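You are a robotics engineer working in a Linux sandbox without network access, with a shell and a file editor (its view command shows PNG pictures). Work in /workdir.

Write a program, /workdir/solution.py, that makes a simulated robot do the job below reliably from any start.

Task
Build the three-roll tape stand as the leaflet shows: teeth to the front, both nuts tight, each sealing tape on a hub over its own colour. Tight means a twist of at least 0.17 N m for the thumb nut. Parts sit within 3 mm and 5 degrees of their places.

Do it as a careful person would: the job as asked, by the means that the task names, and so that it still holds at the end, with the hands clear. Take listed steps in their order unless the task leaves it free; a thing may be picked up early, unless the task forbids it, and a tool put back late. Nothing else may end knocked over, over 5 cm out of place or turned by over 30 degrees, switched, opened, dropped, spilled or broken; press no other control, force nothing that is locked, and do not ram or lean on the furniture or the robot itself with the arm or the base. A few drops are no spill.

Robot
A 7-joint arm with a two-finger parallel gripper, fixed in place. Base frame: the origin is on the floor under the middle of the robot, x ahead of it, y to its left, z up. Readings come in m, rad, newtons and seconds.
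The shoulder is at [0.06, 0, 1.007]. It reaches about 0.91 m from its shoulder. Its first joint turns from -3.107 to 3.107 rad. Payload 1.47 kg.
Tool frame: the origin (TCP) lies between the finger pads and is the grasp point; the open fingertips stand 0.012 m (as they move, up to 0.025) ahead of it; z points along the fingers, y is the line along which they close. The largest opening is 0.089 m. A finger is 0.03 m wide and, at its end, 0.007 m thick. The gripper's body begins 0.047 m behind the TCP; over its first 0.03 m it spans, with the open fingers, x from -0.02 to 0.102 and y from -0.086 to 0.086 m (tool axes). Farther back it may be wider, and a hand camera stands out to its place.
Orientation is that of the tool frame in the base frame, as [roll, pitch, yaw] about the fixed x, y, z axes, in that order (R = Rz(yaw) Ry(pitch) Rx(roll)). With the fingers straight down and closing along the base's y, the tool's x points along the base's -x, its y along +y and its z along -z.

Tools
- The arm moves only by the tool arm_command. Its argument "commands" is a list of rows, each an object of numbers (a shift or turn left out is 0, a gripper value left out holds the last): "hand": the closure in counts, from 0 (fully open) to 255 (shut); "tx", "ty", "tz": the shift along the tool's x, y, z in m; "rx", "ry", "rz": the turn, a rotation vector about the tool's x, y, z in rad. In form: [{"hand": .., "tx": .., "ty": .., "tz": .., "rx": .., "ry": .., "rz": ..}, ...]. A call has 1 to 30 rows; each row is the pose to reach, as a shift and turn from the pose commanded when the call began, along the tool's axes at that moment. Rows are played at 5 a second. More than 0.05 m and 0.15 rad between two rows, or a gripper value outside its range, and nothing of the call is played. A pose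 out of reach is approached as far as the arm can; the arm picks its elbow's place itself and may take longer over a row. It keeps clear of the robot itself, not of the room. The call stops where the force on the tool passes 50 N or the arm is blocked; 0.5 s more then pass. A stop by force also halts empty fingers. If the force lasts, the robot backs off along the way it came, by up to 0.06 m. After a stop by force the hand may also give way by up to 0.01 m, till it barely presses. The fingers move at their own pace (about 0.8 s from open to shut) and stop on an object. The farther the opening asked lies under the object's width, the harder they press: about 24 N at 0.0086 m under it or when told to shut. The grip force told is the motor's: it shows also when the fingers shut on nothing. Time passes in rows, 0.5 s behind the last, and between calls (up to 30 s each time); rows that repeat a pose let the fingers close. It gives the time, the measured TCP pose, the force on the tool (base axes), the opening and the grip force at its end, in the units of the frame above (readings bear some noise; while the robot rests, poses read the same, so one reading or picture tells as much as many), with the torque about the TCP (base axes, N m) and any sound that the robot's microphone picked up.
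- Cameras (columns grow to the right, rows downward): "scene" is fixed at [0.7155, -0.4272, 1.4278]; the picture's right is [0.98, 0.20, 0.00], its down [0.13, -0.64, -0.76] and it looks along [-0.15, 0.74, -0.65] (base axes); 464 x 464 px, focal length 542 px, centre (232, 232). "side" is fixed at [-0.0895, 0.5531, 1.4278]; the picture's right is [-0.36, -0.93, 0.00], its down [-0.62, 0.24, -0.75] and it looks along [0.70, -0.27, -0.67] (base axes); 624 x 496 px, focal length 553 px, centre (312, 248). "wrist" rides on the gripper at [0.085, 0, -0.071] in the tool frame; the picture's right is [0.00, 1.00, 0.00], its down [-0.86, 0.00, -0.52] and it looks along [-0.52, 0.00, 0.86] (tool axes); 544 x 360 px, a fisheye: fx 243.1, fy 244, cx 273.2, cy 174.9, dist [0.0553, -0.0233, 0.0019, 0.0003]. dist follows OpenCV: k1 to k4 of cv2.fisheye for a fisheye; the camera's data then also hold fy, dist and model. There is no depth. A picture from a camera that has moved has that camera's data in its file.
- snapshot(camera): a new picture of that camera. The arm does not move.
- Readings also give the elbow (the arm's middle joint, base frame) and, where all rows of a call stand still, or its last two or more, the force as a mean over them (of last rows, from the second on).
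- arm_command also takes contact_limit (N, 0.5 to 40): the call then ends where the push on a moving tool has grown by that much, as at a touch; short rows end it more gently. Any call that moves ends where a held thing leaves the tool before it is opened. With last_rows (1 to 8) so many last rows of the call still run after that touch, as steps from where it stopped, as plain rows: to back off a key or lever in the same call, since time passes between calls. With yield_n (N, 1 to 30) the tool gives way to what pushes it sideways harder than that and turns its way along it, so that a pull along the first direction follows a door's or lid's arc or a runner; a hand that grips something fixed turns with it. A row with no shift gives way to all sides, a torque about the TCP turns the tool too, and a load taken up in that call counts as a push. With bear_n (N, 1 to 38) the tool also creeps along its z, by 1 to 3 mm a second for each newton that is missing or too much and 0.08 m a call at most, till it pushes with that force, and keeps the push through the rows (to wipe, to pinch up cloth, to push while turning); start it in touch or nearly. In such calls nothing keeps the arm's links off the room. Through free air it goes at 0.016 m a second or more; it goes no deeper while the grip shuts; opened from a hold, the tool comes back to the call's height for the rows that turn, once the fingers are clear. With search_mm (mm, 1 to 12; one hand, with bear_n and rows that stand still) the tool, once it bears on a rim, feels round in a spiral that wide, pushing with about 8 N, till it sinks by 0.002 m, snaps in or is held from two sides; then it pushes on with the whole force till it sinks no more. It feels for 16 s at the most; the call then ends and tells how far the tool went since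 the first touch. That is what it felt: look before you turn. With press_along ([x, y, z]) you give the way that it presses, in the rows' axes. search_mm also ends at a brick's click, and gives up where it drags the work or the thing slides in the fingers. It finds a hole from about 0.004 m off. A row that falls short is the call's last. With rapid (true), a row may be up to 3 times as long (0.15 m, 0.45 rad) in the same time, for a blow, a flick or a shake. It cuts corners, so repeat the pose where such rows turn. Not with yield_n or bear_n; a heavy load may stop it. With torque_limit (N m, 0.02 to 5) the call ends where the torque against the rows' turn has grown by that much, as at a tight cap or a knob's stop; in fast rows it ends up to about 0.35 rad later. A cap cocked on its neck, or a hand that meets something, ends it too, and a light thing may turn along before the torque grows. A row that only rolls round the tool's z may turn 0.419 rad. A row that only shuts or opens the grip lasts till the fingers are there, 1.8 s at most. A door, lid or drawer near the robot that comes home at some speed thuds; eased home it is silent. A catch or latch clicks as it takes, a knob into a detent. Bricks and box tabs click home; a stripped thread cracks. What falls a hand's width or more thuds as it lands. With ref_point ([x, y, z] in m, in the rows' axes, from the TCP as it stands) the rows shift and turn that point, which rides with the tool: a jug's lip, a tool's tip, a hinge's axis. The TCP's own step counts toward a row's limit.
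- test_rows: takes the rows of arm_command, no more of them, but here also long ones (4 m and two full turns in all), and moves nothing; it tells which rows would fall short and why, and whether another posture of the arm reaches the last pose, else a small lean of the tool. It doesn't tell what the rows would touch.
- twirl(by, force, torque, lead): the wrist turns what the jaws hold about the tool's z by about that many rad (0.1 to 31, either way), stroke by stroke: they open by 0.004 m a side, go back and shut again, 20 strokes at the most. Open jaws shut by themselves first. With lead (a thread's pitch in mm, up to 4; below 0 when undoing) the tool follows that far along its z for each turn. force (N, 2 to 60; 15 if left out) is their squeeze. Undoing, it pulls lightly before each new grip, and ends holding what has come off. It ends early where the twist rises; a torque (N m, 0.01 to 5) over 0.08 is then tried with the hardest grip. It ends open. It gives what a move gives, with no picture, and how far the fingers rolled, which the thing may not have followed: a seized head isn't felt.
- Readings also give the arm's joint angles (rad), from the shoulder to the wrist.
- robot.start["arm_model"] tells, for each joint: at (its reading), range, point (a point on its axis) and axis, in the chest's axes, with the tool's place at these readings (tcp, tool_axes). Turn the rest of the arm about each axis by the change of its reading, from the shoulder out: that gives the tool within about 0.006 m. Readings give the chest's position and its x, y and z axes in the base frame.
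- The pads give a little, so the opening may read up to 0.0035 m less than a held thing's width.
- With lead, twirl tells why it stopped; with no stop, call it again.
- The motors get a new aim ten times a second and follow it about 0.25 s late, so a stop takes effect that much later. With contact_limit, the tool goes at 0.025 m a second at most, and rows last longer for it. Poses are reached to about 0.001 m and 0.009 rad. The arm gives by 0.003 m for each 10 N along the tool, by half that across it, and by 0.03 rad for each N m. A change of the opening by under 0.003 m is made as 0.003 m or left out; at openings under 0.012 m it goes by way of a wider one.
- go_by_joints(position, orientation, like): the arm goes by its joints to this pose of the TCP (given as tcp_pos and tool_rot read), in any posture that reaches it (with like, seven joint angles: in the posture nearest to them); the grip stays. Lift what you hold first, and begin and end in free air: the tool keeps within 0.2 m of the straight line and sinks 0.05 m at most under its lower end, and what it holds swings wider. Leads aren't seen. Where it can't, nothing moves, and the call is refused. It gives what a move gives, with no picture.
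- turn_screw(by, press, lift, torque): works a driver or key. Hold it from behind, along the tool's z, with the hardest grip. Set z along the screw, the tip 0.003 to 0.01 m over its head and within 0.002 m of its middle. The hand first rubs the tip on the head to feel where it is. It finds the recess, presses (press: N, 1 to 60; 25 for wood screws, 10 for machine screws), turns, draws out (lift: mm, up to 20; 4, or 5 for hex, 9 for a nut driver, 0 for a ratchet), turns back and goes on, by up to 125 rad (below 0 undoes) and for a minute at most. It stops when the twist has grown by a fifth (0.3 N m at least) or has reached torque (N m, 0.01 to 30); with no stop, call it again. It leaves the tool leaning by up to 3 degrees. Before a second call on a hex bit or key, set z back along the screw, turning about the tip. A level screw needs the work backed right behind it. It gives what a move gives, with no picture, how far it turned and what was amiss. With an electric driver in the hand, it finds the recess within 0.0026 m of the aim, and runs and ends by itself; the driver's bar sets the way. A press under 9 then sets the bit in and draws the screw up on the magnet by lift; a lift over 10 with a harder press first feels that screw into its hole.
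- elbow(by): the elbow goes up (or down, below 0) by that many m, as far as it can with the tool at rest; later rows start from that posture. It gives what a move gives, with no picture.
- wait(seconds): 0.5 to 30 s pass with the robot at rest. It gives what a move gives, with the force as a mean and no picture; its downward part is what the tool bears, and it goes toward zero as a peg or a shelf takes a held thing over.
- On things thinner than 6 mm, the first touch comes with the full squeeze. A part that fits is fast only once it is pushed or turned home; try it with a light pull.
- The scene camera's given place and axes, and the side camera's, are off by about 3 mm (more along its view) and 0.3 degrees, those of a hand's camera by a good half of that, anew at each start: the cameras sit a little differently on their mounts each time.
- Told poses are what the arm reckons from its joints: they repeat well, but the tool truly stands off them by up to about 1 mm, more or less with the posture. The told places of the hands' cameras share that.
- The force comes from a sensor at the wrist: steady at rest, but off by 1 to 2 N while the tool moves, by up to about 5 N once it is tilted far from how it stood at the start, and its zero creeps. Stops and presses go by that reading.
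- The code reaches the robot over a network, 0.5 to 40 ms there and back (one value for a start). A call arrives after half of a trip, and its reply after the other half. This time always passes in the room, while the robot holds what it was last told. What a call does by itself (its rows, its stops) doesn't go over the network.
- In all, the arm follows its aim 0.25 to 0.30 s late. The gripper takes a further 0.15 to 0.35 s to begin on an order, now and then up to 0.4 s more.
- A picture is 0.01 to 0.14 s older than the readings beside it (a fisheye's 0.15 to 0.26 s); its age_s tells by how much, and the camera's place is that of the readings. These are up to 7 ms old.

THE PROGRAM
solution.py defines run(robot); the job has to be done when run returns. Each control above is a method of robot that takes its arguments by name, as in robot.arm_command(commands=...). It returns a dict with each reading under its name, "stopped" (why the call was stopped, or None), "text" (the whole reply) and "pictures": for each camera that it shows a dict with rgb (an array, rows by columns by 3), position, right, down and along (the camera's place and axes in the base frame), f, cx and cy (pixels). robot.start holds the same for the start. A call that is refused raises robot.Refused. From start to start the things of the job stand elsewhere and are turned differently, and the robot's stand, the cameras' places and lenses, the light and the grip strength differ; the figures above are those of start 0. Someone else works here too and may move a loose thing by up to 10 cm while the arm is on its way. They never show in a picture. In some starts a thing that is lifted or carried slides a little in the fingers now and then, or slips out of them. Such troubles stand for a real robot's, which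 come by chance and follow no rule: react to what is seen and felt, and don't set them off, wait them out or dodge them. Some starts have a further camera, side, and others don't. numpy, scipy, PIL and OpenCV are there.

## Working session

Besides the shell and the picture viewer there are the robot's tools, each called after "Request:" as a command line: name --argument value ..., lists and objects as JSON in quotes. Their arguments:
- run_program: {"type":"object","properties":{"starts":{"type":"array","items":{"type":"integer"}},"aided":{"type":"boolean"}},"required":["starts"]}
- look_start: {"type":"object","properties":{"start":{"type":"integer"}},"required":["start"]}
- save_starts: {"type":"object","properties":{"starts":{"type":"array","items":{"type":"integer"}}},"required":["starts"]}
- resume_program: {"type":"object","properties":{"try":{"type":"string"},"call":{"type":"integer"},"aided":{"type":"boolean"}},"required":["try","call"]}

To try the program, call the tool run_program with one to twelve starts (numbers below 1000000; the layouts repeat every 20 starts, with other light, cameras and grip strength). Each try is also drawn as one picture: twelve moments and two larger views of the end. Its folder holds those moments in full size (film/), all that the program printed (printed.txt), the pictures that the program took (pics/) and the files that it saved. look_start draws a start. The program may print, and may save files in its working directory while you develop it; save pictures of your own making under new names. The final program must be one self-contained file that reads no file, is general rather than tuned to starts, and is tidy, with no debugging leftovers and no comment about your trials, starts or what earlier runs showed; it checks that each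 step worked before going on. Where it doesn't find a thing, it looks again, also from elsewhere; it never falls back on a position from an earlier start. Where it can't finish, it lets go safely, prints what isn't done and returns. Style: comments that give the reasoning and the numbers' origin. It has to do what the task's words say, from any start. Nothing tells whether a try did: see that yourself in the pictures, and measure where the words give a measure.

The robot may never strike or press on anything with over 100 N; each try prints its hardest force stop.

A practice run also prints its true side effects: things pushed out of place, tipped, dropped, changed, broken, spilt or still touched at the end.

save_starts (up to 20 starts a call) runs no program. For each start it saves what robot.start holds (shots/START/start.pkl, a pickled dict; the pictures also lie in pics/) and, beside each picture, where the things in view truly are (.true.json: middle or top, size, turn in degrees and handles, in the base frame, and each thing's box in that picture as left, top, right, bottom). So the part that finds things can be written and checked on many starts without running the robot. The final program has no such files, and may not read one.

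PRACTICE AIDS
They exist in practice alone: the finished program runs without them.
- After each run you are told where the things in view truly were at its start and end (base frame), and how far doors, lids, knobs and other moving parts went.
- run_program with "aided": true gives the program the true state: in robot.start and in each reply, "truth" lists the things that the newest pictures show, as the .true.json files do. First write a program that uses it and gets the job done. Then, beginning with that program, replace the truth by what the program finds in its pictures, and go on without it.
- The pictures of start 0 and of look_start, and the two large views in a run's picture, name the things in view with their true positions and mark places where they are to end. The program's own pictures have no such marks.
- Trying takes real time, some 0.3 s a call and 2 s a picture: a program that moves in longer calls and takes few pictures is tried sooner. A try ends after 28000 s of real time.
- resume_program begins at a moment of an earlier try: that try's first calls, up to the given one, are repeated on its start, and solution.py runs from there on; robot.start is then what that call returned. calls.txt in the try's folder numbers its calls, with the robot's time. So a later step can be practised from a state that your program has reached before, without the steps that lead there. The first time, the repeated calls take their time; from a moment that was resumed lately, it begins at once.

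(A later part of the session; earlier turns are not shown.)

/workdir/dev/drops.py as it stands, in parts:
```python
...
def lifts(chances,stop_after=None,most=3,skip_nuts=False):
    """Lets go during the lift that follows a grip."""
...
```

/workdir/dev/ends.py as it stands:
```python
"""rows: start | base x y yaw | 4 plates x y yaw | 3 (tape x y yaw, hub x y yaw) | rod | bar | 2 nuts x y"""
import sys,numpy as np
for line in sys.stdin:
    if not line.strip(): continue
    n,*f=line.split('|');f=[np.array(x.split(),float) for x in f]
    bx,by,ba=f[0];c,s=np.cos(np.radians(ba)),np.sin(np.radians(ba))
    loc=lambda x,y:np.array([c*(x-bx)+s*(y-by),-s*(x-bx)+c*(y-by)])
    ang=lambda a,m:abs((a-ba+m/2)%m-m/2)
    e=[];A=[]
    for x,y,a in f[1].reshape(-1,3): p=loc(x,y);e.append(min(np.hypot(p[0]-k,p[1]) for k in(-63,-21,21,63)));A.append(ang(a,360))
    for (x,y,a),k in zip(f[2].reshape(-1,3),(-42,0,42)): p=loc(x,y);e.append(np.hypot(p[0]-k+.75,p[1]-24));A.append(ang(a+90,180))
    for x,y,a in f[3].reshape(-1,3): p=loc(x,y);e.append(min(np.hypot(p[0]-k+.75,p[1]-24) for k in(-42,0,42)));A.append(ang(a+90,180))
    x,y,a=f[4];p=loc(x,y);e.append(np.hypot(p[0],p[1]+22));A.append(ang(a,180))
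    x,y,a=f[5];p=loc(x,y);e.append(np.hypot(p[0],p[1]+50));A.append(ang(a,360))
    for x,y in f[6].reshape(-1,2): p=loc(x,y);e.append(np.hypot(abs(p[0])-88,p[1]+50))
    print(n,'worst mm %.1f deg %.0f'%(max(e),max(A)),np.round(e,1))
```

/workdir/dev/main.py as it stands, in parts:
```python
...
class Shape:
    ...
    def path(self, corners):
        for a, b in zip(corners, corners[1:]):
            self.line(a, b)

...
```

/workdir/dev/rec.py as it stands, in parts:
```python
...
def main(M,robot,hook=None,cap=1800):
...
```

Request:
run_program --starts '[20001,20023,20045,20067,20089,20111,20133,20155,20177,20199,20200,20222]'

```text
start 20001: the program ran to its end; ended at 1248 s after 674 calls; force stops 0; side effects: none; picture: runs/042_start20001/film.png
truly, at the start (base frame, m): tape stand base middle [0.532, 0.342, 0.769], turned 149.0 degrees; cheek plate middle [0.345, 0.602, 0.764], turned -53.0 degrees; cheek plate middle [0.366, 0.573, 0.764], turned -53.0 degrees; cheek plate middle [0.388, 0.544, 0.764], turned 127.0 degrees; cheek plate middle [0.41, 0.515, 0.764], turned -53.0 degrees; sealing tape middle [0.686, 0.123, 0.767], turned -48.0 degrees; roll hub middle [0.57, 0.119, 0.756], turned -48.0 degrees; sealing tape middle [0.753, 0.183, 0.767], turned -48.0 degrees; roll hub middle [0.637, 0.179, 0.756], turned -48.0 degrees; sealing tape middle [0.619, 0.064, 0.767], turned -48.0 degrees; roll hub middle [0.704, 0.238, 0.756], turned -48.0 degrees; guide rod middle [0.253, 0.454, 0.75], turned -41.0 degrees; tear bar middle [0.221, 0.416, 0.754], turned -41.0 degrees; thumb nut middle [0.439, 0.243, 0.737], turned 179.0 degrees; thumb nut middle [0.374, 0.211, 0.737], turned -76.0 degrees; bar holder middle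 [0.235, 0.433, 0.74], turned -41.0 degrees
truly, at the end (base frame, m): tape stand base middle [0.532, 0.342, 0.769], turned 149.0 degrees; cheek plate middle [0.586, 0.31, 0.772], turned 149.0 degrees; cheek plate middle [0.549, 0.331, 0.772], turned 149.0 degrees; cheek plate middle [0.514, 0.353, 0.772], turned 149.0 degrees; cheek plate middle [0.478, 0.374, 0.772], turned 150.0 degrees; sealing tape middle [0.554, 0.301, 0.789], turned 60.0 degrees; roll hub middle [0.484, 0.343, 0.79], turned -120.0 degrees; sealing tape middle [0.52, 0.321, 0.789], turned 59.0 degrees; roll hub middle [0.555, 0.3, 0.79], turned -120.0 degrees; sealing tape middle [0.484, 0.343, 0.789], turned 60.0 degrees; roll hub middle [0.52, 0.321, 0.79], turned -122.0 degrees; guide rod middle [0.545, 0.36, 0.782], turned -31.0 degrees; tear bar middle [0.558, 0.384, 0.796], turned 149.0 degrees; thumb nut middle [0.633, 0.34, 0.803], turned 175.0 degrees; thumb nut middle [0.482, 0.43, 0.803], turned -18.0 degrees; tape stand leaflet middle [0.72, 0.528, 0.863], turned -38.0 degrees
The tape stand is built.

start 20023: the program ran to its end; ended at 1169 s after 656 calls; force stops 0; side effects: none; picture: runs/042_start20023/film.png
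truly, at the start (base frame, m): tape stand base middle [0.504, -0.159, 0.769], turned -15.0 degrees; cheek plate middle [0.531, 0.169, 0.764], turned -88.0 degrees; cheek plate middle [0.532, 0.133, 0.764], turned -88.0 degrees; cheek plate middle [0.533, 0.097, 0.764], turned 92.0 degrees; cheek plate middle [0.534, 0.061, 0.764], turned -88.0 degrees; sealing tape middle [0.43, -0.429, 0.767], turned -86.0 degrees; roll hub middle [0.336, -0.361, 0.756], turned -86.0 degrees; sealing tape middle [0.52, -0.423, 0.767], turned -86.0 degrees; roll hub middle [0.425, -0.355, 0.756], turned -86.0 degrees; sealing tape middle [0.34, -0.435, 0.767], turned -86.0 degrees; roll hub middle [0.515, -0.349, 0.756], turned -86.0 degrees; guide rod middle [0.35, 0.114, 0.75], turned -91.0 degrees; tear bar middle [0.3, 0.115, 0.754], turned -91.0 degrees; thumb nut middle [0.327, -0.151, 0.737], turned -135.0 degrees; thumb nut middle [0.297, -0.201, 0.737], turned -124.0 degrees; roll holder middle [0.428, -0.401, 0.742], turned -86.0 degrees
truly, at the end (base frame, m): tape stand base middle [0.504, -0.158, 0.769], turned -16.0 degrees; cheek plate middle [0.443, -0.141, 0.772], turned -16.0 degrees; cheek plate middle [0.484, -0.152, 0.772], turned -16.0 degrees; cheek plate middle [0.524, -0.164, 0.772], turned -16.0 degrees; cheek plate middle [0.565, -0.176, 0.772], turned -16.0 degrees; sealing tape middle [0.47, -0.124, 0.789], turned 74.0 degrees; roll hub middle [0.551, -0.147, 0.79], turned 73.0 degrees; sealing tape middle [0.511, -0.135, 0.789], turned -106.0 degrees; roll hub middle [0.47, -0.124, 0.79], turned 75.0 degrees; sealing tape middle [0.551, -0.147, 0.789], turned 74.0 degrees; roll hub middle [0.511, -0.135, 0.79], turned 74.0 degrees; guide rod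 middle [0.498, -0.18, 0.782], turned -16.0 degrees; tear bar middle [0.489, -0.206, 0.796], turned -16.0 degrees; thumb nut middle [0.405, -0.182, 0.803], turned 123.0 degrees; thumb nut middle [0.574, -0.231, 0.803], turned -118.0 degrees; tape stand leaflet middle [0.785, -0.097, 0.863], turned -84.0 degrees
truly, parts that move: teal mailer right inner wall turns from 90 (shut) to 0 (open) degrees: 0 at the start, 0 to 0 on the way, 0 at the end
The tape stand is built.

start 20045: the program ran to its end; ended at 1323 s after 755 calls; force stops 0; side effects: none; picture: runs/042_start20045/film.png
truly, at the start (base frame, m): tape stand base middle [0.553, 0.303, 0.769], turned 8.0 degrees; cheek plate middle [0.348, 0.529, 0.764], turned -35.0 degrees; cheek plate middle [0.378, 0.508, 0.764], turned -35.0 degrees; cheek plate middle [0.407, 0.487, 0.764], turned 145.0 degrees; cheek plate middle [0.436, 0.467, 0.764], turned -35.0 degrees; sealing tape middle [0.777, 0.089, 0.767], turned -43.0 degrees; roll hub middle [0.661, 0.074, 0.756], turned -43.0 degrees; sealing tape middle [0.838, 0.155, 0.767], turned -43.0 degrees; roll hub middle [0.722, 0.14, 0.756], turned -43.0 degrees; sealing tape middle [0.715, 0.024, 0.767], turned -43.0 degrees; roll hub middle [0.784, 0.206, 0.756], turned -43.0 degrees; guide rod middle [0.277, 0.39, 0.75], turned -59.0 degrees; tear bar middle [0.235, 0.365, 0.754], turned -59.0 degrees; thumb nut middle [0.406, 0.183, 0.737], turned 135.0 degrees; thumb nut middle [0.476, 0.109, 0.737], turned 93.0 degrees; bar holder middle [0.254, 0.376, 0.74], turned -59.0 degrees
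truly, at the end (base frame, m): tape stand base middle [0.537, 0.299, 0.769], turned -28.0 degrees; cheek plate middle [0.482, 0.329, 0.772], turned -28.0 degrees; cheek plate middle [0.519, 0.309, 0.772], turned -28.0 degrees; cheek plate middle [0.556, 0.289, 0.772], turned -28.0 degrees; cheek plate middle [0.593, 0.269, 0.772], turned -28.0 degrees; sealing tape middle [0.512, 0.34, 0.789], turned 61.0 degrees; roll hub middle [0.586, 0.3, 0.79], turned -118.0 degrees; sealing tape middle [0.549, 0.32, 0.789], turned -117.0 degrees; roll hub middle [0.512, 0.34, 0.79], turned 62.0 degrees; sealing tape middle [0.586, 0.3, 0.789], turned -118.0 degrees; roll hub middle [0.549, 0.32, 0.79], turned -118.0 degrees; guide rod middle [0.527, 0.281, 0.782], turned -28.0 degrees; tear bar middle [0.514, 0.255, 0.796], turned -28.0 degrees; thumb nut middle [0.591, 0.213, 0.803], turned 91.0 degrees; thumb nut middle [0.436, 0.297, 0.803], turned 156.0 degrees; cheek holder middle [0.392, 0.498, 0.737], turned -35.0 degrees
Trying again: the arm was stopped: stopped in row 3: the held thing left the tool; the commanded pose is now the measured one
Trying again: the arm was stopped: stopped in row 5: the held thing left the tool; the commanded pose is now the measured one
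The tape stand is built.

start 20067: the program ran to its end; ended at 1182 s after 663 calls; force stops 0; side effects: none; picture: runs/042_start20067/film.png
truly, at the start (base frame, m): tape stand base middle [0.562, 0.301, 0.769], turned 132.0 degrees; cheek plate middle [0.362, 0.558, 0.764], turned -56.0 degrees; cheek plate middle [0.382, 0.528, 0.764], turned -56.0 degrees; cheek plate middle [0.403, 0.498, 0.764], turned 124.0 degrees; cheek plate middle [0.423, 0.469, 0.764], turned -56.0 degrees; sealing tape middle [0.7, 0.08, 0.767], turned -45.0 degrees; roll hub middle [0.584, 0.069, 0.756], turned -45.0 degrees; sealing tape middle [0.764, 0.143, 0.767], turned -45.0 degrees; roll hub middle [0.648, 0.132, 0.756], turned -45.0 degrees; sealing tape middle [0.636, 0.016, 0.767], turned -45.0 degrees; roll hub middle [0.711, 0.196, 0.756], turned -45.0 degrees; guide rod middle [0.296, 0.398, 0.75], turned -46.0 degrees; tear bar middle [0.261, 0.364, 0.754], turned -46.0 degrees; thumb nut middle [0.462, 0.218, 0.737], turned -163.0 degrees; thumb nut middle [0.409, 0.166, 0.737], turned -14.0 degrees
truly, at the end (base frame, m): tape stand base middle [0.562, 0.301, 0.769], turned 132.0 degrees; cheek plate middle [0.605, 0.255, 0.772], turned 132.0 degrees; cheek plate middle [0.576, 0.285, 0.772], turned 132.0 degrees; cheek plate middle [0.548, 0.317, 0.772], turned 132.0 degrees; cheek plate middle [0.52, 0.348, 0.772], turned 132.0 degrees; sealing tape middle [0.574, 0.252, 0.789], turned -141.0 degrees; roll hub middle [0.517, 0.316, 0.79], turned 42.0 degrees; sealing tape middle [0.544, 0.286, 0.789], turned 42.0 degrees; roll hub middle [0.573, 0.253, 0.79], turned -138.0 degrees; sealing tape middle [0.517, 0.316, 0.789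], turned 42.0 degrees; roll hub middle [0.545, 0.285, 0.79], turned 41.0 degrees; guide rod middle [0.579, 0.315, 0.782], turned 132.0 degrees; tear bar middle [0.598, 0.335, 0.796], turned 132.0 degrees; thumb nut middle [0.658, 0.269, 0.803], turned -68.0 degrees; thumb nut middle [0.54, 0.4, 0.803], turned -22.0 degrees; tape stand leaflet middle [0.676, 0.507, 0.863], turned -44.0 degrees
The tape stand is built.

start 20089: the program ran to its end; ended at 1195 s after 666 calls; force stops 0; side effects: none; picture: runs/042_start20089/film.png
truly, at the start (base frame, m): tape stand base middle [0.541, 0.394, 0.769], turned -114.0 degrees; cheek plate middle [0.354, 0.641, 0.764], turned -38.0 degrees; cheek plate middle [0.382, 0.618, 0.764], turned -38.0 degrees; cheek plate middle [0.41, 0.596, 0.764], turned 142.0 degrees; cheek plate middle [0.439, 0.574, 0.764], turned -38.0 degrees; sealing tape middle [0.727, 0.206, 0.767], turned -45.0 degrees; roll hub middle [0.611, 0.195, 0.756], turned -45.0 degrees; sealing tape middle [0.791, 0.27, 0.767], turned -45.0 degrees; roll hub middle [0.675, 0.259, 0.756], turned -45.0 degrees; sealing tape middle [0.663, 0.143, 0.767], turned -45.0 degrees; roll hub middle [0.738, 0.322, 0.756], turned -45.0 degrees; guide rod middle [0.236, 0.498, 0.75], turned -39.0 degrees; tear bar middle [0.205, 0.459, 0.754], turned -39.0 degrees; thumb nut middle [0.394, 0.279, 0.737], turned 119.0 degrees; thumb nut middle [0.46, 0.249, 0.737], turned -39.0 degrees
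truly, at the end (base frame, m): tape stand base middle [0.541, 0.394, 0.769], turned -114.0 degrees; cheek plate middle [0.567, 0.451, 0.772], turned -114.0 degrees; cheek plate middle [0.551, 0.412, 0.772], turned -115.0 degrees; cheek plate middle [0.533, 0.374, 0.772], turned -114.0 degrees; cheek plate middle [0.515, 0.337, 0.772], turned -114.0 degrees; sealing tape middle [0.581, 0.423, 0.789], turned 156.0 degrees; roll hub middle [0.546, 0.345, 0.79], turned -25.0 degrees; sealing tape middle [0.563, 0.382, 0.789], turned 156.0 degrees; roll hub middle [0.581, 0.422, 0.79], turned -24.0 degrees; sealing tape middle [0.546, 0.345, 0.789], turned 155.0 degrees; roll hub middle [0.563, 0.383, 0.79], turned 156.0 degrees; guide rod middle [0.521, 0.402, 0.782], turned -114.0 degrees; tear bar middle [0.496, 0.415, 0.796], turned -115.0 degrees; thumb nut middle [0.459, 0.334, 0.803], turned 12.0 degrees; thumb nut middle [0.532, 0.494, 0.803], turned -22.0 degrees; tape stand leaflet middle [0.753, 0.552, 0.863], turned -48.0 degrees
The tape stand is built.

start 20111: the program ran to its end; ended at 1168 s after 666 calls; force stops 0; side effects: none; picture: runs/042_start20111/film.png
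truly, at the start (base frame, m): tape stand base middle [0.509, -0.191, 0.769], turned 128.0 degrees; cheek plate middle [0.567, 0.099, 0.764], turned -104.0 degrees; cheek plate middle [0.558, 0.064, 0.764], turned -104.0 degrees; cheek plate middle [0.549, 0.029, 0.764], turned 76.0 degrees; cheek plate middle [0.54, -0.005, 0.764], turned -104.0 degrees; sealing tape middle [0.47, -0.441, 0.767], turned -93.0 degrees; roll hub middle [0.384, -0.362, 0.756], turned -93.0 degrees; sealing tape middle [0.56, -0.446, 0.767], turned -93.0 degrees; roll hub middle [0.474, -0.367, 0.756], turned -93.0 degrees; sealing tape middle [0.38, -0.436, 0.767], turned -93.0 degrees; roll hub middle [0.564, -0.372, 0.756], turned -93.0 degrees; guide rod middle [0.35, 0.094, 0.75], turned -86.0 degrees; tear bar middle [0.301, 0.091, 0.754], turned -86.0 degrees; thumb nut middle [0.309, -0.06, 0.737], turned 130.0 degrees; thumb nut middle [0.353, -0.171, 0.737], turned -21.0 degrees; cheek holder middle [0.554, 0.047, 0.737], turned -104.0 degrees
truly, at the end (base frame, m): tape stand base middle [0.509, -0.191, 0.769], turned 129.0 degrees; cheek plate middle [0.549, -0.24, 0.772], turned 129.0 degrees; cheek plate middle [0.522, -0.207, 0.772], turned 128.0 degrees; cheek plate middle [0.495, -0.175, 0.772], turned 129.0 degrees; cheek plate middle [0.47, -0.142, 0.772], turned 129.0 degrees; sealing tape middle [0.517, -0.24, 0.789], turned 40.0 degrees; roll hub middle [0.464, -0.174, 0.79], turned -142.0 degrees; sealing tape middle [0.49, -0.206, 0.789], turned 39.0 degrees; roll hub middle [0.516, -0.238, 0.79], turned -141.0 degrees; sealing tape middle [0.464, -0.174, 0.789], turned 38.0 degrees; roll hub middle [0.49, -0.206, 0.79], turned -141.0 degrees; guide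 rod middle [0.526, -0.178, 0.782], turned -51.0 degrees; tear bar middle [0.548, -0.16, 0.796], turned 128.0 degrees; thumb nut middle [0.493, -0.091, 0.803], turned -41.0 degrees; thumb nut middle [0.603, -0.229, 0.803], turned -61.0 degrees; roll holder middle [0.472, -0.413, 0.742], turned -93.0 degrees
truly, parts that move: teal mailer right inner wall turns from 90 (shut) to 0 (open) degrees: 0 at the start, 0 to 0 on the way, 0 at the end
The tape stand is built.

start 20133: the program ran to its end; ended at 1294 s after 737 calls; force stops 0; side effects: none; picture: runs/042_start20133/film.png
truly, at the start (base frame, m): tape stand base middle [0.543, 0.347, 0.769], turned 44.0 degrees; cheek plate middle [0.307, 0.552, 0.764], turned -20.0 degrees; cheek plate middle [0.341, 0.54, 0.764], turned -20.0 degrees; cheek plate middle [0.374, 0.528, 0.764], turned 160.0 degrees; cheek plate middle [0.408, 0.516, 0.764], turned -20.0 degrees; sealing tape middle [0.686, 0.097, 0.767], turned -48.0 degrees; roll hub middle [0.569, 0.091, 0.756], turned -48.0 degrees; sealing tape middle [0.752, 0.157, 0.767], turned -48.0 degrees; roll hub middle [0.636, 0.151, 0.756], turned -48.0 degrees; sealing tape middle [0.619, 0.036, 0.767], turned -48.0 degrees; roll hub middle [0.702, 0.212, 0.756], turned -48.0 degrees; guide rod middle [0.226, 0.454, 0.75], turned -42.0 degrees; tear bar middle [0.193, 0.417, 0.754], turned -42.0 degrees; thumb nut middle [0.349, 0.35, 0.737], turned 171.0 degrees; thumb nut middle [0.436, 0.247, 0.737], turned 105.0 degrees; roll holder middle [0.667, 0.117, 0.742], turned -48.0 degrees
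truly, at the end (base frame, m): tape stand base middle [0.536, 0.307, 0.769], turned 110.0 degrees; cheek plate middle [0.558, 0.248, 0.772], turned 110.0 degrees; cheek plate middle [0.543, 0.287, 0.772], turned 110.0 degrees; cheek plate middle [0.528, 0.326, 0.772], turned 110.0 degrees; cheek plate middle [0.514, 0.366, 0.772], turned 110.0 degrees; sealing tape middle [0.528, 0.258, 0.789], turned 20.0 degrees; roll hub middle [0.499, 0.338, 0.79], turned -160.0 degrees; sealing tape middle [0.513, 0.299, 0.789], turned 20.0 degrees; roll hub middle [0.528, 0.259, 0.79], turned -160.0 degrees; sealing tape middle [0.499, 0.338, 0.789], turned 20.0 degrees; roll hub middle [0.513, 0.299, 0.79], turned -159.0 degrees; guide rod middle [0.557, 0.314, 0.782], turned -70.0 degrees; tear bar middle [0.582, 0.324, 0.796], turned 110.0 degrees; thumb nut middle [0.553, 0.406, 0.803], turned 128.0 degrees; thumb nut middle [0.613, 0.241, 0.803], turned 52.0 degrees; roll holder middle [0.667, 0.118, 0.742], turned -48.0 degrees
Trying again: the arm was stopped: stopped in row 3: the held thing left the tool; the commanded pose is now the measured one
Trying again: the thumb nut is not where it was
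The tape stand is built.

start 20155: the program ran to its end; ended at 1207 s after 688 calls; force stops 0; side effects: none; picture: runs/042_start20155/film.png
truly, at the start (base frame, m): tape stand base middle [0.531, 0.341, 0.769], turned 61.0 degrees; cheek plate middle [0.337, 0.544, 0.764], turned -26.0 degrees; cheek plate middle [0.369, 0.528, 0.764], turned -26.0 degrees; cheek plate middle [0.401, 0.512, 0.764], turned 154.0 degrees; cheek plate middle [0.433, 0.496, 0.764], turned -26.0 degrees; sealing tape middle [0.673, 0.138, 0.767], turned -57.0 degrees; roll hub middle [0.557, 0.15, 0.756], turned -57.0 degrees; sealing tape middle [0.748, 0.188, 0.767], turned -57.0 degrees; roll hub middle [0.632, 0.2, 0.756], turned -57.0 degrees; sealing tape middle [0.598, 0.088, 0.767], turned -57.0 degrees; roll hub middle [0.707, 0.249, 0.756], turned -57.0 degrees; guide rod middle [0.269, 0.433, 0.75], turned -46.0 degrees; tear bar middle [0.233, 0.399, 0.754], turned -46.0 degrees; thumb nut middle [0.359, 0.23, 0.737], turned -144.0 degrees; thumb nut middle [0.379, 0.168, 0.737], turned -101.0 degrees; bar holder middle [0.249, 0.414, 0.74], turned -46.0 degrees
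truly, at the end (base frame, m): tape stand base middle [0.499, 0.314, 0.769], turned 75.0 degrees; cheek plate middle [0.483, 0.253, 0.772], turned 75.0 degrees; cheek plate middle [0.493, 0.294, 0.772], turned 75.0 degrees; cheek plate middle [0.504, 0.334, 0.772], turned 75.0 degrees; cheek plate middle [0.515, 0.375, 0.772], turned 75.0 degrees; sealing tape middle [0.466, 0.28, 0.789], turned 167.0 degrees; roll hub middle [0.487, 0.361, 0.79], turned 164.0 degrees; sealing tape middle [0.475, 0.321, 0.789], turned -15.0 degrees; roll hub middle [0.466, 0.28, 0.79], turned 167.0 degrees; sealing tape middle [0.487, 0.362, 0.789], turned -15.0 degrees; roll hub middle [0.476, 0.321, 0.79], turned -15.0 degrees; guide rod middle [0.52, 0.309, 0.782], turned 75.0 degrees; tear bar middle [0.547, 0.3, 0.796], turned 75.0 degrees; thumb nut middle [0.525, 0.216, 0.803], turned -86.0 degrees; thumb nut middle [0.57, 0.386, 0.803], turned 35.0 degrees; roll holder middle [0.657, 0.161, 0.742], turned -57.0 degrees
The tape stand is built.

start 20177: the program ran to its end; ended at 1189 s after 651 calls; force stops 0; side effects: none; picture: runs/042_start20177/film.png
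truly, at the start (base frame, m): tape stand base middle [0.523, 0.293, 0.769], turned -39.0 degrees; cheek plate middle [0.329, 0.545, 0.764], turned -52.0 degrees; cheek plate middle [0.351, 0.517, 0.764], turned -52.0 degrees; cheek plate middle [0.373, 0.489, 0.764], turned 128.0 degrees; cheek plate middle [0.395, 0.46, 0.764], turned -52.0 degrees; sealing tape middle [0.704, 0.098, 0.767], turned -50.0 degrees; roll hub middle [0.588, 0.096, 0.756], turned -50.0 degrees; sealing tape middle [0.773, 0.157, 0.767], turned -50.0 degrees; roll hub middle [0.656, 0.155, 0.756], turned -50.0 degrees; sealing tape middle [0.636, 0.04, 0.767], turned -50.0 degrees; roll hub middle [0.725, 0.213, 0.756], turned -50.0 degrees; guide rod middle [0.239, 0.405, 0.75], turned -42.0 degrees; tear bar middle [0.206, 0.369, 0.754], turned -42.0 degrees; thumb nut middle [0.353, 0.232, 0.737], turned -159.0 degrees; thumb nut middle [0.474, 0.151, 0.737], turned -26.0 degrees; bar holder middle [0.221, 0.385, 0.74], turned -42.0 degrees
truly, at the end (base frame, m): tape stand base middle [0.523, 0.293, 0.769], turned -39.0 degrees; cheek plate middle [0.474, 0.334, 0.772], turned -39.0 degrees; cheek plate middle [0.507, 0.307, 0.772], turned -39.0 degrees; cheek plate middle [0.539, 0.28, 0.772], turned -39.0 degrees; cheek plate middle [0.572, 0.254, 0.772], turned -39.0 degrees; sealing tape middle [0.505, 0.34, 0.789], turned -129.0 degrees; roll hub middle [0.571, 0.285, 0.79], turned 51.0 degrees; sealing tape middle [0.539, 0.312, 0.789], turned -130.0 degrees; roll hub middle [0.506, 0.339, 0.79], turned -129.0 degrees; sealing tape middle [0.571, 0.285, 0.789], turned -129.0 degrees; roll hub middle [0.539, 0.312, 0.79], turned -129.0 degrees; guide rod middle [0.509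, 0.276, 0.782], turned -39.0 degrees; tear bar middle [0.492, 0.255, 0.796], turned -39.0 degrees; thumb nut middle [0.559, 0.199, 0.803], turned 176.0 degrees; thumb nut middle [0.423, 0.31, 0.803], turned 65.0 degrees; tape stand leaflet middle [0.707, 0.471, 0.863], turned -46.0 degrees
The tape stand is built.

start 20199: the program ran to its end; ended at 1270 s after 734 calls; force stops 0; side effects: none; picture: runs/042_start20199/film.png
truly, at the start (base frame, m): tape stand base middle [0.561, 0.335, 0.769], turned -64.0 degrees; cheek plate middle [0.335, 0.611, 0.764], turned -29.0 degrees; cheek plate middle [0.366, 0.593, 0.764], turned -29.0 degrees; cheek plate middle [0.398, 0.576, 0.764], turned 151.0 degrees; cheek plate middle [0.429, 0.558, 0.764], turned -29.0 degrees; sealing tape middle [0.747, 0.162, 0.767], turned -53.0 degrees; roll hub middle [0.631, 0.166, 0.756], turned -53.0 degrees; sealing tape middle [0.819, 0.216, 0.767], turned -53.0 degrees; roll hub middle [0.702, 0.221, 0.756], turned -53.0 degrees; sealing tape middle [0.675, 0.107, 0.767], turned -53.0 degrees; roll hub middle [0.774, 0.275, 0.756], turned -53.0 degrees; guide rod middle [0.267, 0.474, 0.75], turned -30.0 degrees; tear bar middle [0.242, 0.431, 0.754], turned -30.0 degrees; thumb nut middle [0.381, 0.291, 0.737], turned -21.0 degrees; thumb nut middle [0.508, 0.144, 0.737], turned 4.0 degrees
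truly, at the end (base frame, m): tape stand base middle [0.561, 0.334, 0.769], turned -64.0 degrees; cheek plate middle [0.534, 0.392, 0.772], turned -64.0 degrees; cheek plate middle [0.552, 0.353, 0.772], turned -64.0 degrees; cheek plate middle [0.571, 0.316, 0.772], turned -64.0 degrees; cheek plate middle [0.589, 0.278, 0.772], turned -64.0 degrees; sealing tape middle [0.564, 0.384, 0.789], turned 27.0 degrees; roll hub middle [0.602, 0.307, 0.79], turned 25.0 degrees; sealing tape middle [0.583, 0.345, 0.789], turned -154.0 degrees; roll hub middle [0.564, 0.383, 0.79], turned 26.0 degrees; sealing tape middle [0.602, 0.307, 0.789], turned -154.0 degrees; roll hub middle [0.583, 0.345, 0.79], turned -154.0 degrees; guide rod middle [0.542, 0.324, 0.782], turned 116.0 degrees; tear bar middle [0.517, 0.313, 0.796], turned -64.0 degrees; thumb nut middle [0.478, 0.392, 0.803], turned -132.0 degrees; thumb nut middle [0.555, 0.233, 0.803], turned -35.0 degrees; roll holder middle [0.73, 0.184, 0.742], turned -53.0 degrees
Trying again: the arm was stopped: stopped in row 5: the held thing left the tool; the commanded pose is now the measured one
The tape stand is built.

start 20200: the program ran to its end; ended at 1188 s after 671 calls; force stops 0; side effects: none; picture: runs/042_start20200/film.png
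truly, at the start (base frame, m): tape stand base middle [0.628, 0.269, 0.769], turned 118.0 degrees; cheek plate middle [0.418, 0.555, 0.764], turned -36.0 degrees; cheek plate middle [0.447, 0.534, 0.764], turned -36.0 degrees; cheek plate middle [0.476, 0.513, 0.764], turned 144.0 degrees; cheek plate middle [0.505, 0.492, 0.764], turned -36.0 degrees; sealing tape middle [0.778, 0.061, 0.767], turned -51.0 degrees; roll hub middle [0.661, 0.062, 0.756], turned -51.0 degrees; sealing tape middle [0.847, 0.118, 0.767], turned -51.0 degrees; roll hub middle [0.731, 0.119, 0.756], turned -51.0 degrees; sealing tape middle [0.708, 0.004, 0.767], turned -51.0 degrees; roll hub middle [0.801, 0.176, 0.756], turned -51.0 degrees; guide rod middle [0.352, 0.419, 0.75], turned -39.0 degrees; tear bar middle [0.321, 0.38, 0.754], turned -39.0 degrees; thumb nut middle [0.419, 0.197, 0.737], turned -133.0 degrees; thumb nut middle [0.599, 0.084, 0.737], turned -1.0 degrees
truly, at the end (base frame, m): tape stand base middle [0.628, 0.269, 0.769], turned 118.0 degrees; cheek plate middle [0.658, 0.214, 0.772], turned 118.0 degrees; cheek plate middle [0.638, 0.251, 0.772], turned 118.0 degrees; cheek plate middle [0.618, 0.287, 0.772], turned 118.0 degrees; cheek plate middle [0.599, 0.325, 0.772], turned 118.0 degrees; sealing tape middle [0.628, 0.219, 0.789], turned 29.0 degrees; roll hub middle [0.588, 0.295, 0.79], turned 27.0 degrees; sealing tape middle [0.607, 0.258, 0.789], turned 29.0 degrees; roll hub middle [0.628, 0.22, 0.79], turned -151.0 degrees; sealing tape middle [0.588, 0.295, 0.789], turned 28.0 degrees; roll hub middle [0.607, 0.258, 0.79], turned 28.0 degrees; guide rod middle [0.648, 0.279, 0.782], turned -62.0 degrees; tear bar middle [0.672, 0.293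, 0.796], turned 118.0 degrees; thumb nut middle [0.714, 0.215, 0.803], turned 175.0 degrees; thumb nut middle [0.631, 0.37, 0.803], turned -16.0 degrees; tape stand leaflet middle [0.804, 0.465, 0.863], turned -47.0 degrees
The tape stand is built.

start 20222: the program ran to its end; ended at 1354 s after 775 calls; force stops 0; side effects: none; picture: runs/042_start20222/film.png
truly, at the start (base frame, m): tape stand base middle [0.578, 0.342, 0.769], turned -42.0 degrees; cheek plate middle [0.369, 0.579, 0.764], turned -49.0 degrees; cheek plate middle [0.393, 0.552, 0.764], turned -49.0 degrees; cheek plate middle [0.416, 0.524, 0.764], turned 131.0 degrees; cheek plate middle [0.44, 0.497, 0.764], turned -49.0 degrees; sealing tape middle [0.727, 0.146, 0.767], turned -38.0 degrees; roll hub middle [0.614, 0.12, 0.756], turned -38.0 degrees; sealing tape middle [0.782, 0.217, 0.767], turned -38.0 degrees; roll hub middle [0.669, 0.191, 0.756], turned -38.0 degrees; sealing tape middle [0.672, 0.074, 0.767], turned -38.0 degrees; roll hub middle [0.724, 0.262, 0.756], turned -38.0 degrees; guide rod middle [0.319, 0.384, 0.75], turned -47.0 degrees; tear bar middle [0.282, 0.35, 0.754], turned -47.0 degrees; thumb nut middle [0.513, 0.25, 0.737], turned 52.0 degrees; thumb nut middle [0.468, 0.227, 0.737], turned -58.0 degrees; bar holder middle [0.299, 0.365, 0.74], turned -47.0 degrees
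truly, at the end (base frame, m): tape stand base middle [0.555, 0.377, 0.769], turned -49.0 degrees; cheek plate middle [0.514, 0.425, 0.772], turned -49.0 degrees; cheek plate middle [0.542, 0.394, 0.772], turned -49.0 degrees; cheek plate middle [0.569, 0.362, 0.772], turned -49.0 degrees; cheek plate middle [0.596, 0.33, 0.772], turned -50.0 degrees; sealing tape middle [0.544, 0.426, 0.789], turned 42.0 degrees; roll hub middle [0.601, 0.362, 0.79], turned 40.0 degrees; sealing tape middle [0.572, 0.394, 0.789], turned -139.0 degrees; roll hub middle [0.546, 0.425, 0.79], turned -138.0 degrees; sealing tape middle [0.601, 0.362, 0.789], turned -140.0 degrees; roll hub middle [0.573, 0.394, 0.79], turned -139.0 degrees; guide rod middle [0.54, 0.362, 0.782], turned 131.0 degrees; tear bar middle [0.516, 0.345, 0.796], turned -50.0 degrees; thumb nut middle [0.46, 0.412, 0.803], turned 44.0 degrees; thumb nut middle [0.574, 0.278, 0.803], turned -80.0 degrees; tape stand leaflet middle [0.688, 0.586, 0.863], turned -38.0 degrees
Trying again: the thumb nut is not where it was
The tape stand is built.
```

```bash
cd /workdir && python dev/ends.py <<'E'
20001|532 342 149|586 310 149 549 331 149 514 353 149 478 374 150|554 301 60 520 321 59 484 343 60|484 343 -120 555 300 -120 520 321 -122|545 360 -31|558 384 149|633 340 482 430
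20023|504 -158 -16|443 -141 -16 484 -152 -16 524 -164 -16 565 -176 -16|470 -124 74 511 -135 -106 551 -147 74|551 -147 73 470 -124 75 511 -135 74|498 -180 -16|489 -206 -16|405 -182 574 -231
20045|537 299 -28|482 329 -28 519 309 -28 556 289 -28 593 269 -28|512 340 61 549 320 -117 586 300 -118|586 300 -118 512 340 62 549 320 -118|527 281 -28|514 255 -28|591 213 436 297
20067|562 301 132|605 255 132 576 285 132 548 317 132 520 348 132|574 252 -141 544 286 42 517 316 42|517 316 42 573 253 -138 545 285 41|579 315 132|598 335 132|658 269 540 400
20089|541 394 -114|567 451 -114 551 412 -115 533 374 -114 515 337 -114|581 423 156 563 382 156 546 345 155|546 345 -25 581 422 -24 563 383 156|521 402 -114|496 415 -115|459 334 532 494
20111|509 -191 129|549 -240 129 522 -207 128 495 -175 129 470 -142 129|517 -240 40 490 -206 39 464 -174 38|464 -174 -142 516 -238 -141 490 -206 -141|526 -178 -51|548 -160 128|493 -91 603 -229
20133|536 307 110|558 248 110 543 287 110 528 326 110 514 366 110|528 258 20 513 299 20 499 338 20|499 338 -160 528 259 -160 513 299 -159|557 314 -70|582 324 110|553 406 613 241
20155|499 314 75|483 253 75 493 294 75 504 334 75 515 375 75|466 280 167 475 321 -15 487 362 -15|487 361 164 466 280 167 476 321 -15|520 309 75|547 300 75|525 216 570 386
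20177|523 293 -39|474 334 -39 507 307 -39 539 280 -39 572 254 -39|505 340 -129 539 312 -130 571 285 -129|571 285 51 506 339 -129 539 312 -129|509 276 -39|492 255 -39|559 199 423 310
20199|561 334 -64|534 392 -64 552 353 -64 571 316 -64 589 278 -64|564 384 27 583 345 -154 602 307 -154|602 307 25 564 383 26 583 345 -154|542 324 116|517 313 -64|478 392 555 233
20200|628 269 118|658 214 118 638 251 118 618 287 118 599 325 118|628 219 29 607 258 29 588 295 28|588 295 27 628 220 -151 607 258 28|648 279 -62|672 293 118|714 215 631 370
20222|555 377 -49|514 425 -49 542 394 -49 569 362 -49 596 330 -50|544 426 42 572 394 -139 601 362 -140|601 362 40 546 425 -138 573 394 -139|540 362 131|516 345 -50|460 412 574 278
E
ls runs/042_start20001 runs/042_start20001/film | head -40
```

```text
20001 worst mm 2.8 deg 1 [0.4 1.  0.2 0.4 2.8 0.3 0.4 0.4 1.4 0.3 1.9 0.9 0.5 0.4]
20023 worst mm 1.2 deg 1 [0.6 0.3 0.3 0.8 1.  1.1 1.  1.  1.  1.1 0.9 1.2 0.7 1.1]
20045 worst mm 1.5 deg 1 [0.8 0.6 0.5 0.6 1.5 1.5 1.5 1.5 1.5 1.5 1.5 0.5 0.6 0.9]
20067 worst mm 1.7 deg 3 [1.2 0.4 0.4 0.2 1.7 1.7 0.6 0.6 0.3 0.7 1.  1.3 0.1 0.3]
20089 worst mm 2.9 deg 1 [0.7 1.9 1.  0.7 0.7 2.9 1.6 1.6 1.5 1.9 1.  0.9 0.5 1.1]
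20111 worst mm 1.8 deg 1 [0.4 0.4 0.8 0.6 0.7 1.1 0.4 0.4 1.8 1.1 0.9 0.5 0.5 1.1]
20133 worst mm 1.2 deg 1 [0.5 0.3 1.1 0.5 0.6 1.2 0.6 0.6 0.4 1.2 0.6 1.  0.8 0.4]
20155 worst mm 2.0 deg 2 [0.3 0.6 0.5 0.3 1.7 1.6 2.  1.1 1.7 1.6 0.7 1.1 0.5 0.1]
20177 worst mm 1.5 deg 1 [1.4 0.8 0.4 0.6 1.4 1.5 1.1 1.1 1.2 1.5 0.2 1.  1.  0.5]
20199 worst mm 1.5 deg 1 [1.5 0.2 1.2 0.7 1.1 0.8 1.4 1.4 0.2 0.8 0.9 1.3 1.  0.4]
20200 worst mm 1.5 deg 1 [0.8 0.6 0.6 0.7 1.5 0.9 1.  1.  1.1 0.9 0.7 0.5 0.6 0.2]
20222 worst mm 1.7 deg 1 [0.6 1.4 0.9 0.6 1.5 0.9 0.9 0.9 0.9 0.8 1.7 1.5 1.5 1. ]
runs/042_start20001:
calls.txt
film
film.png
pics
printed.txt
solution.py

runs/042_start20001/film:
00_0s.png
01_38s.png
02_70s.png
03_125s.png
04_199s.png
05_247s.png
06_371s.png
07_457s.png
08_683s.png
09_974s.png
10_1081s.png
11_1248s.png
```

View /workdir/runs/042_start20133/film.png

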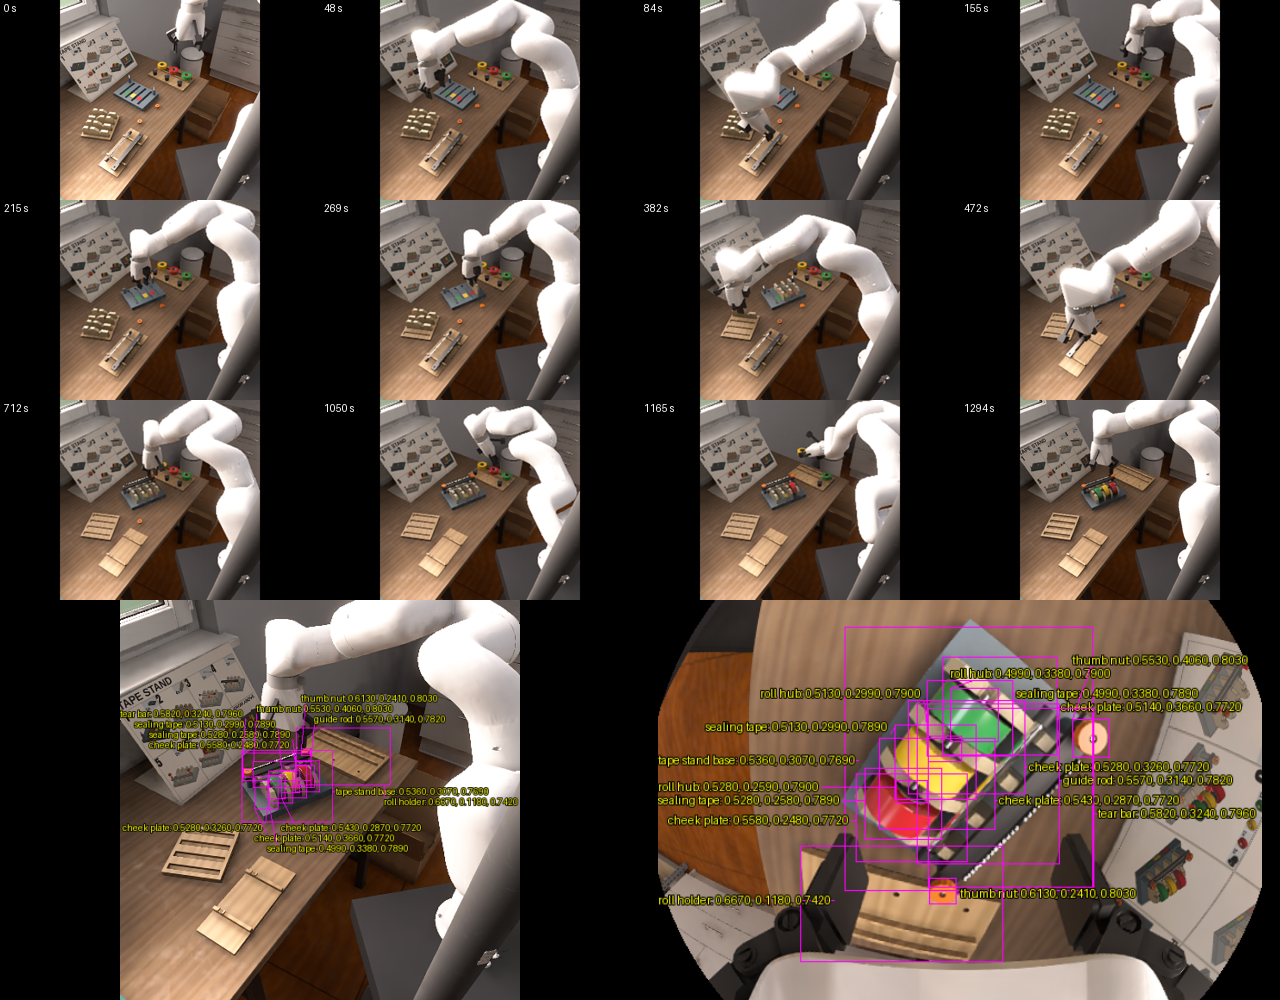

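```bash
cd /workdir && cat > solution.py <<'E'
import sys; sys.path.insert(0,'/workdir/dev')
import rec,main,drops
def run(robot): rec.main(main,robot,drops.lifts({'cheek plate':1},stop_after=['plate'],most=4),cap=2400)
E
```

```text
(no output)
```

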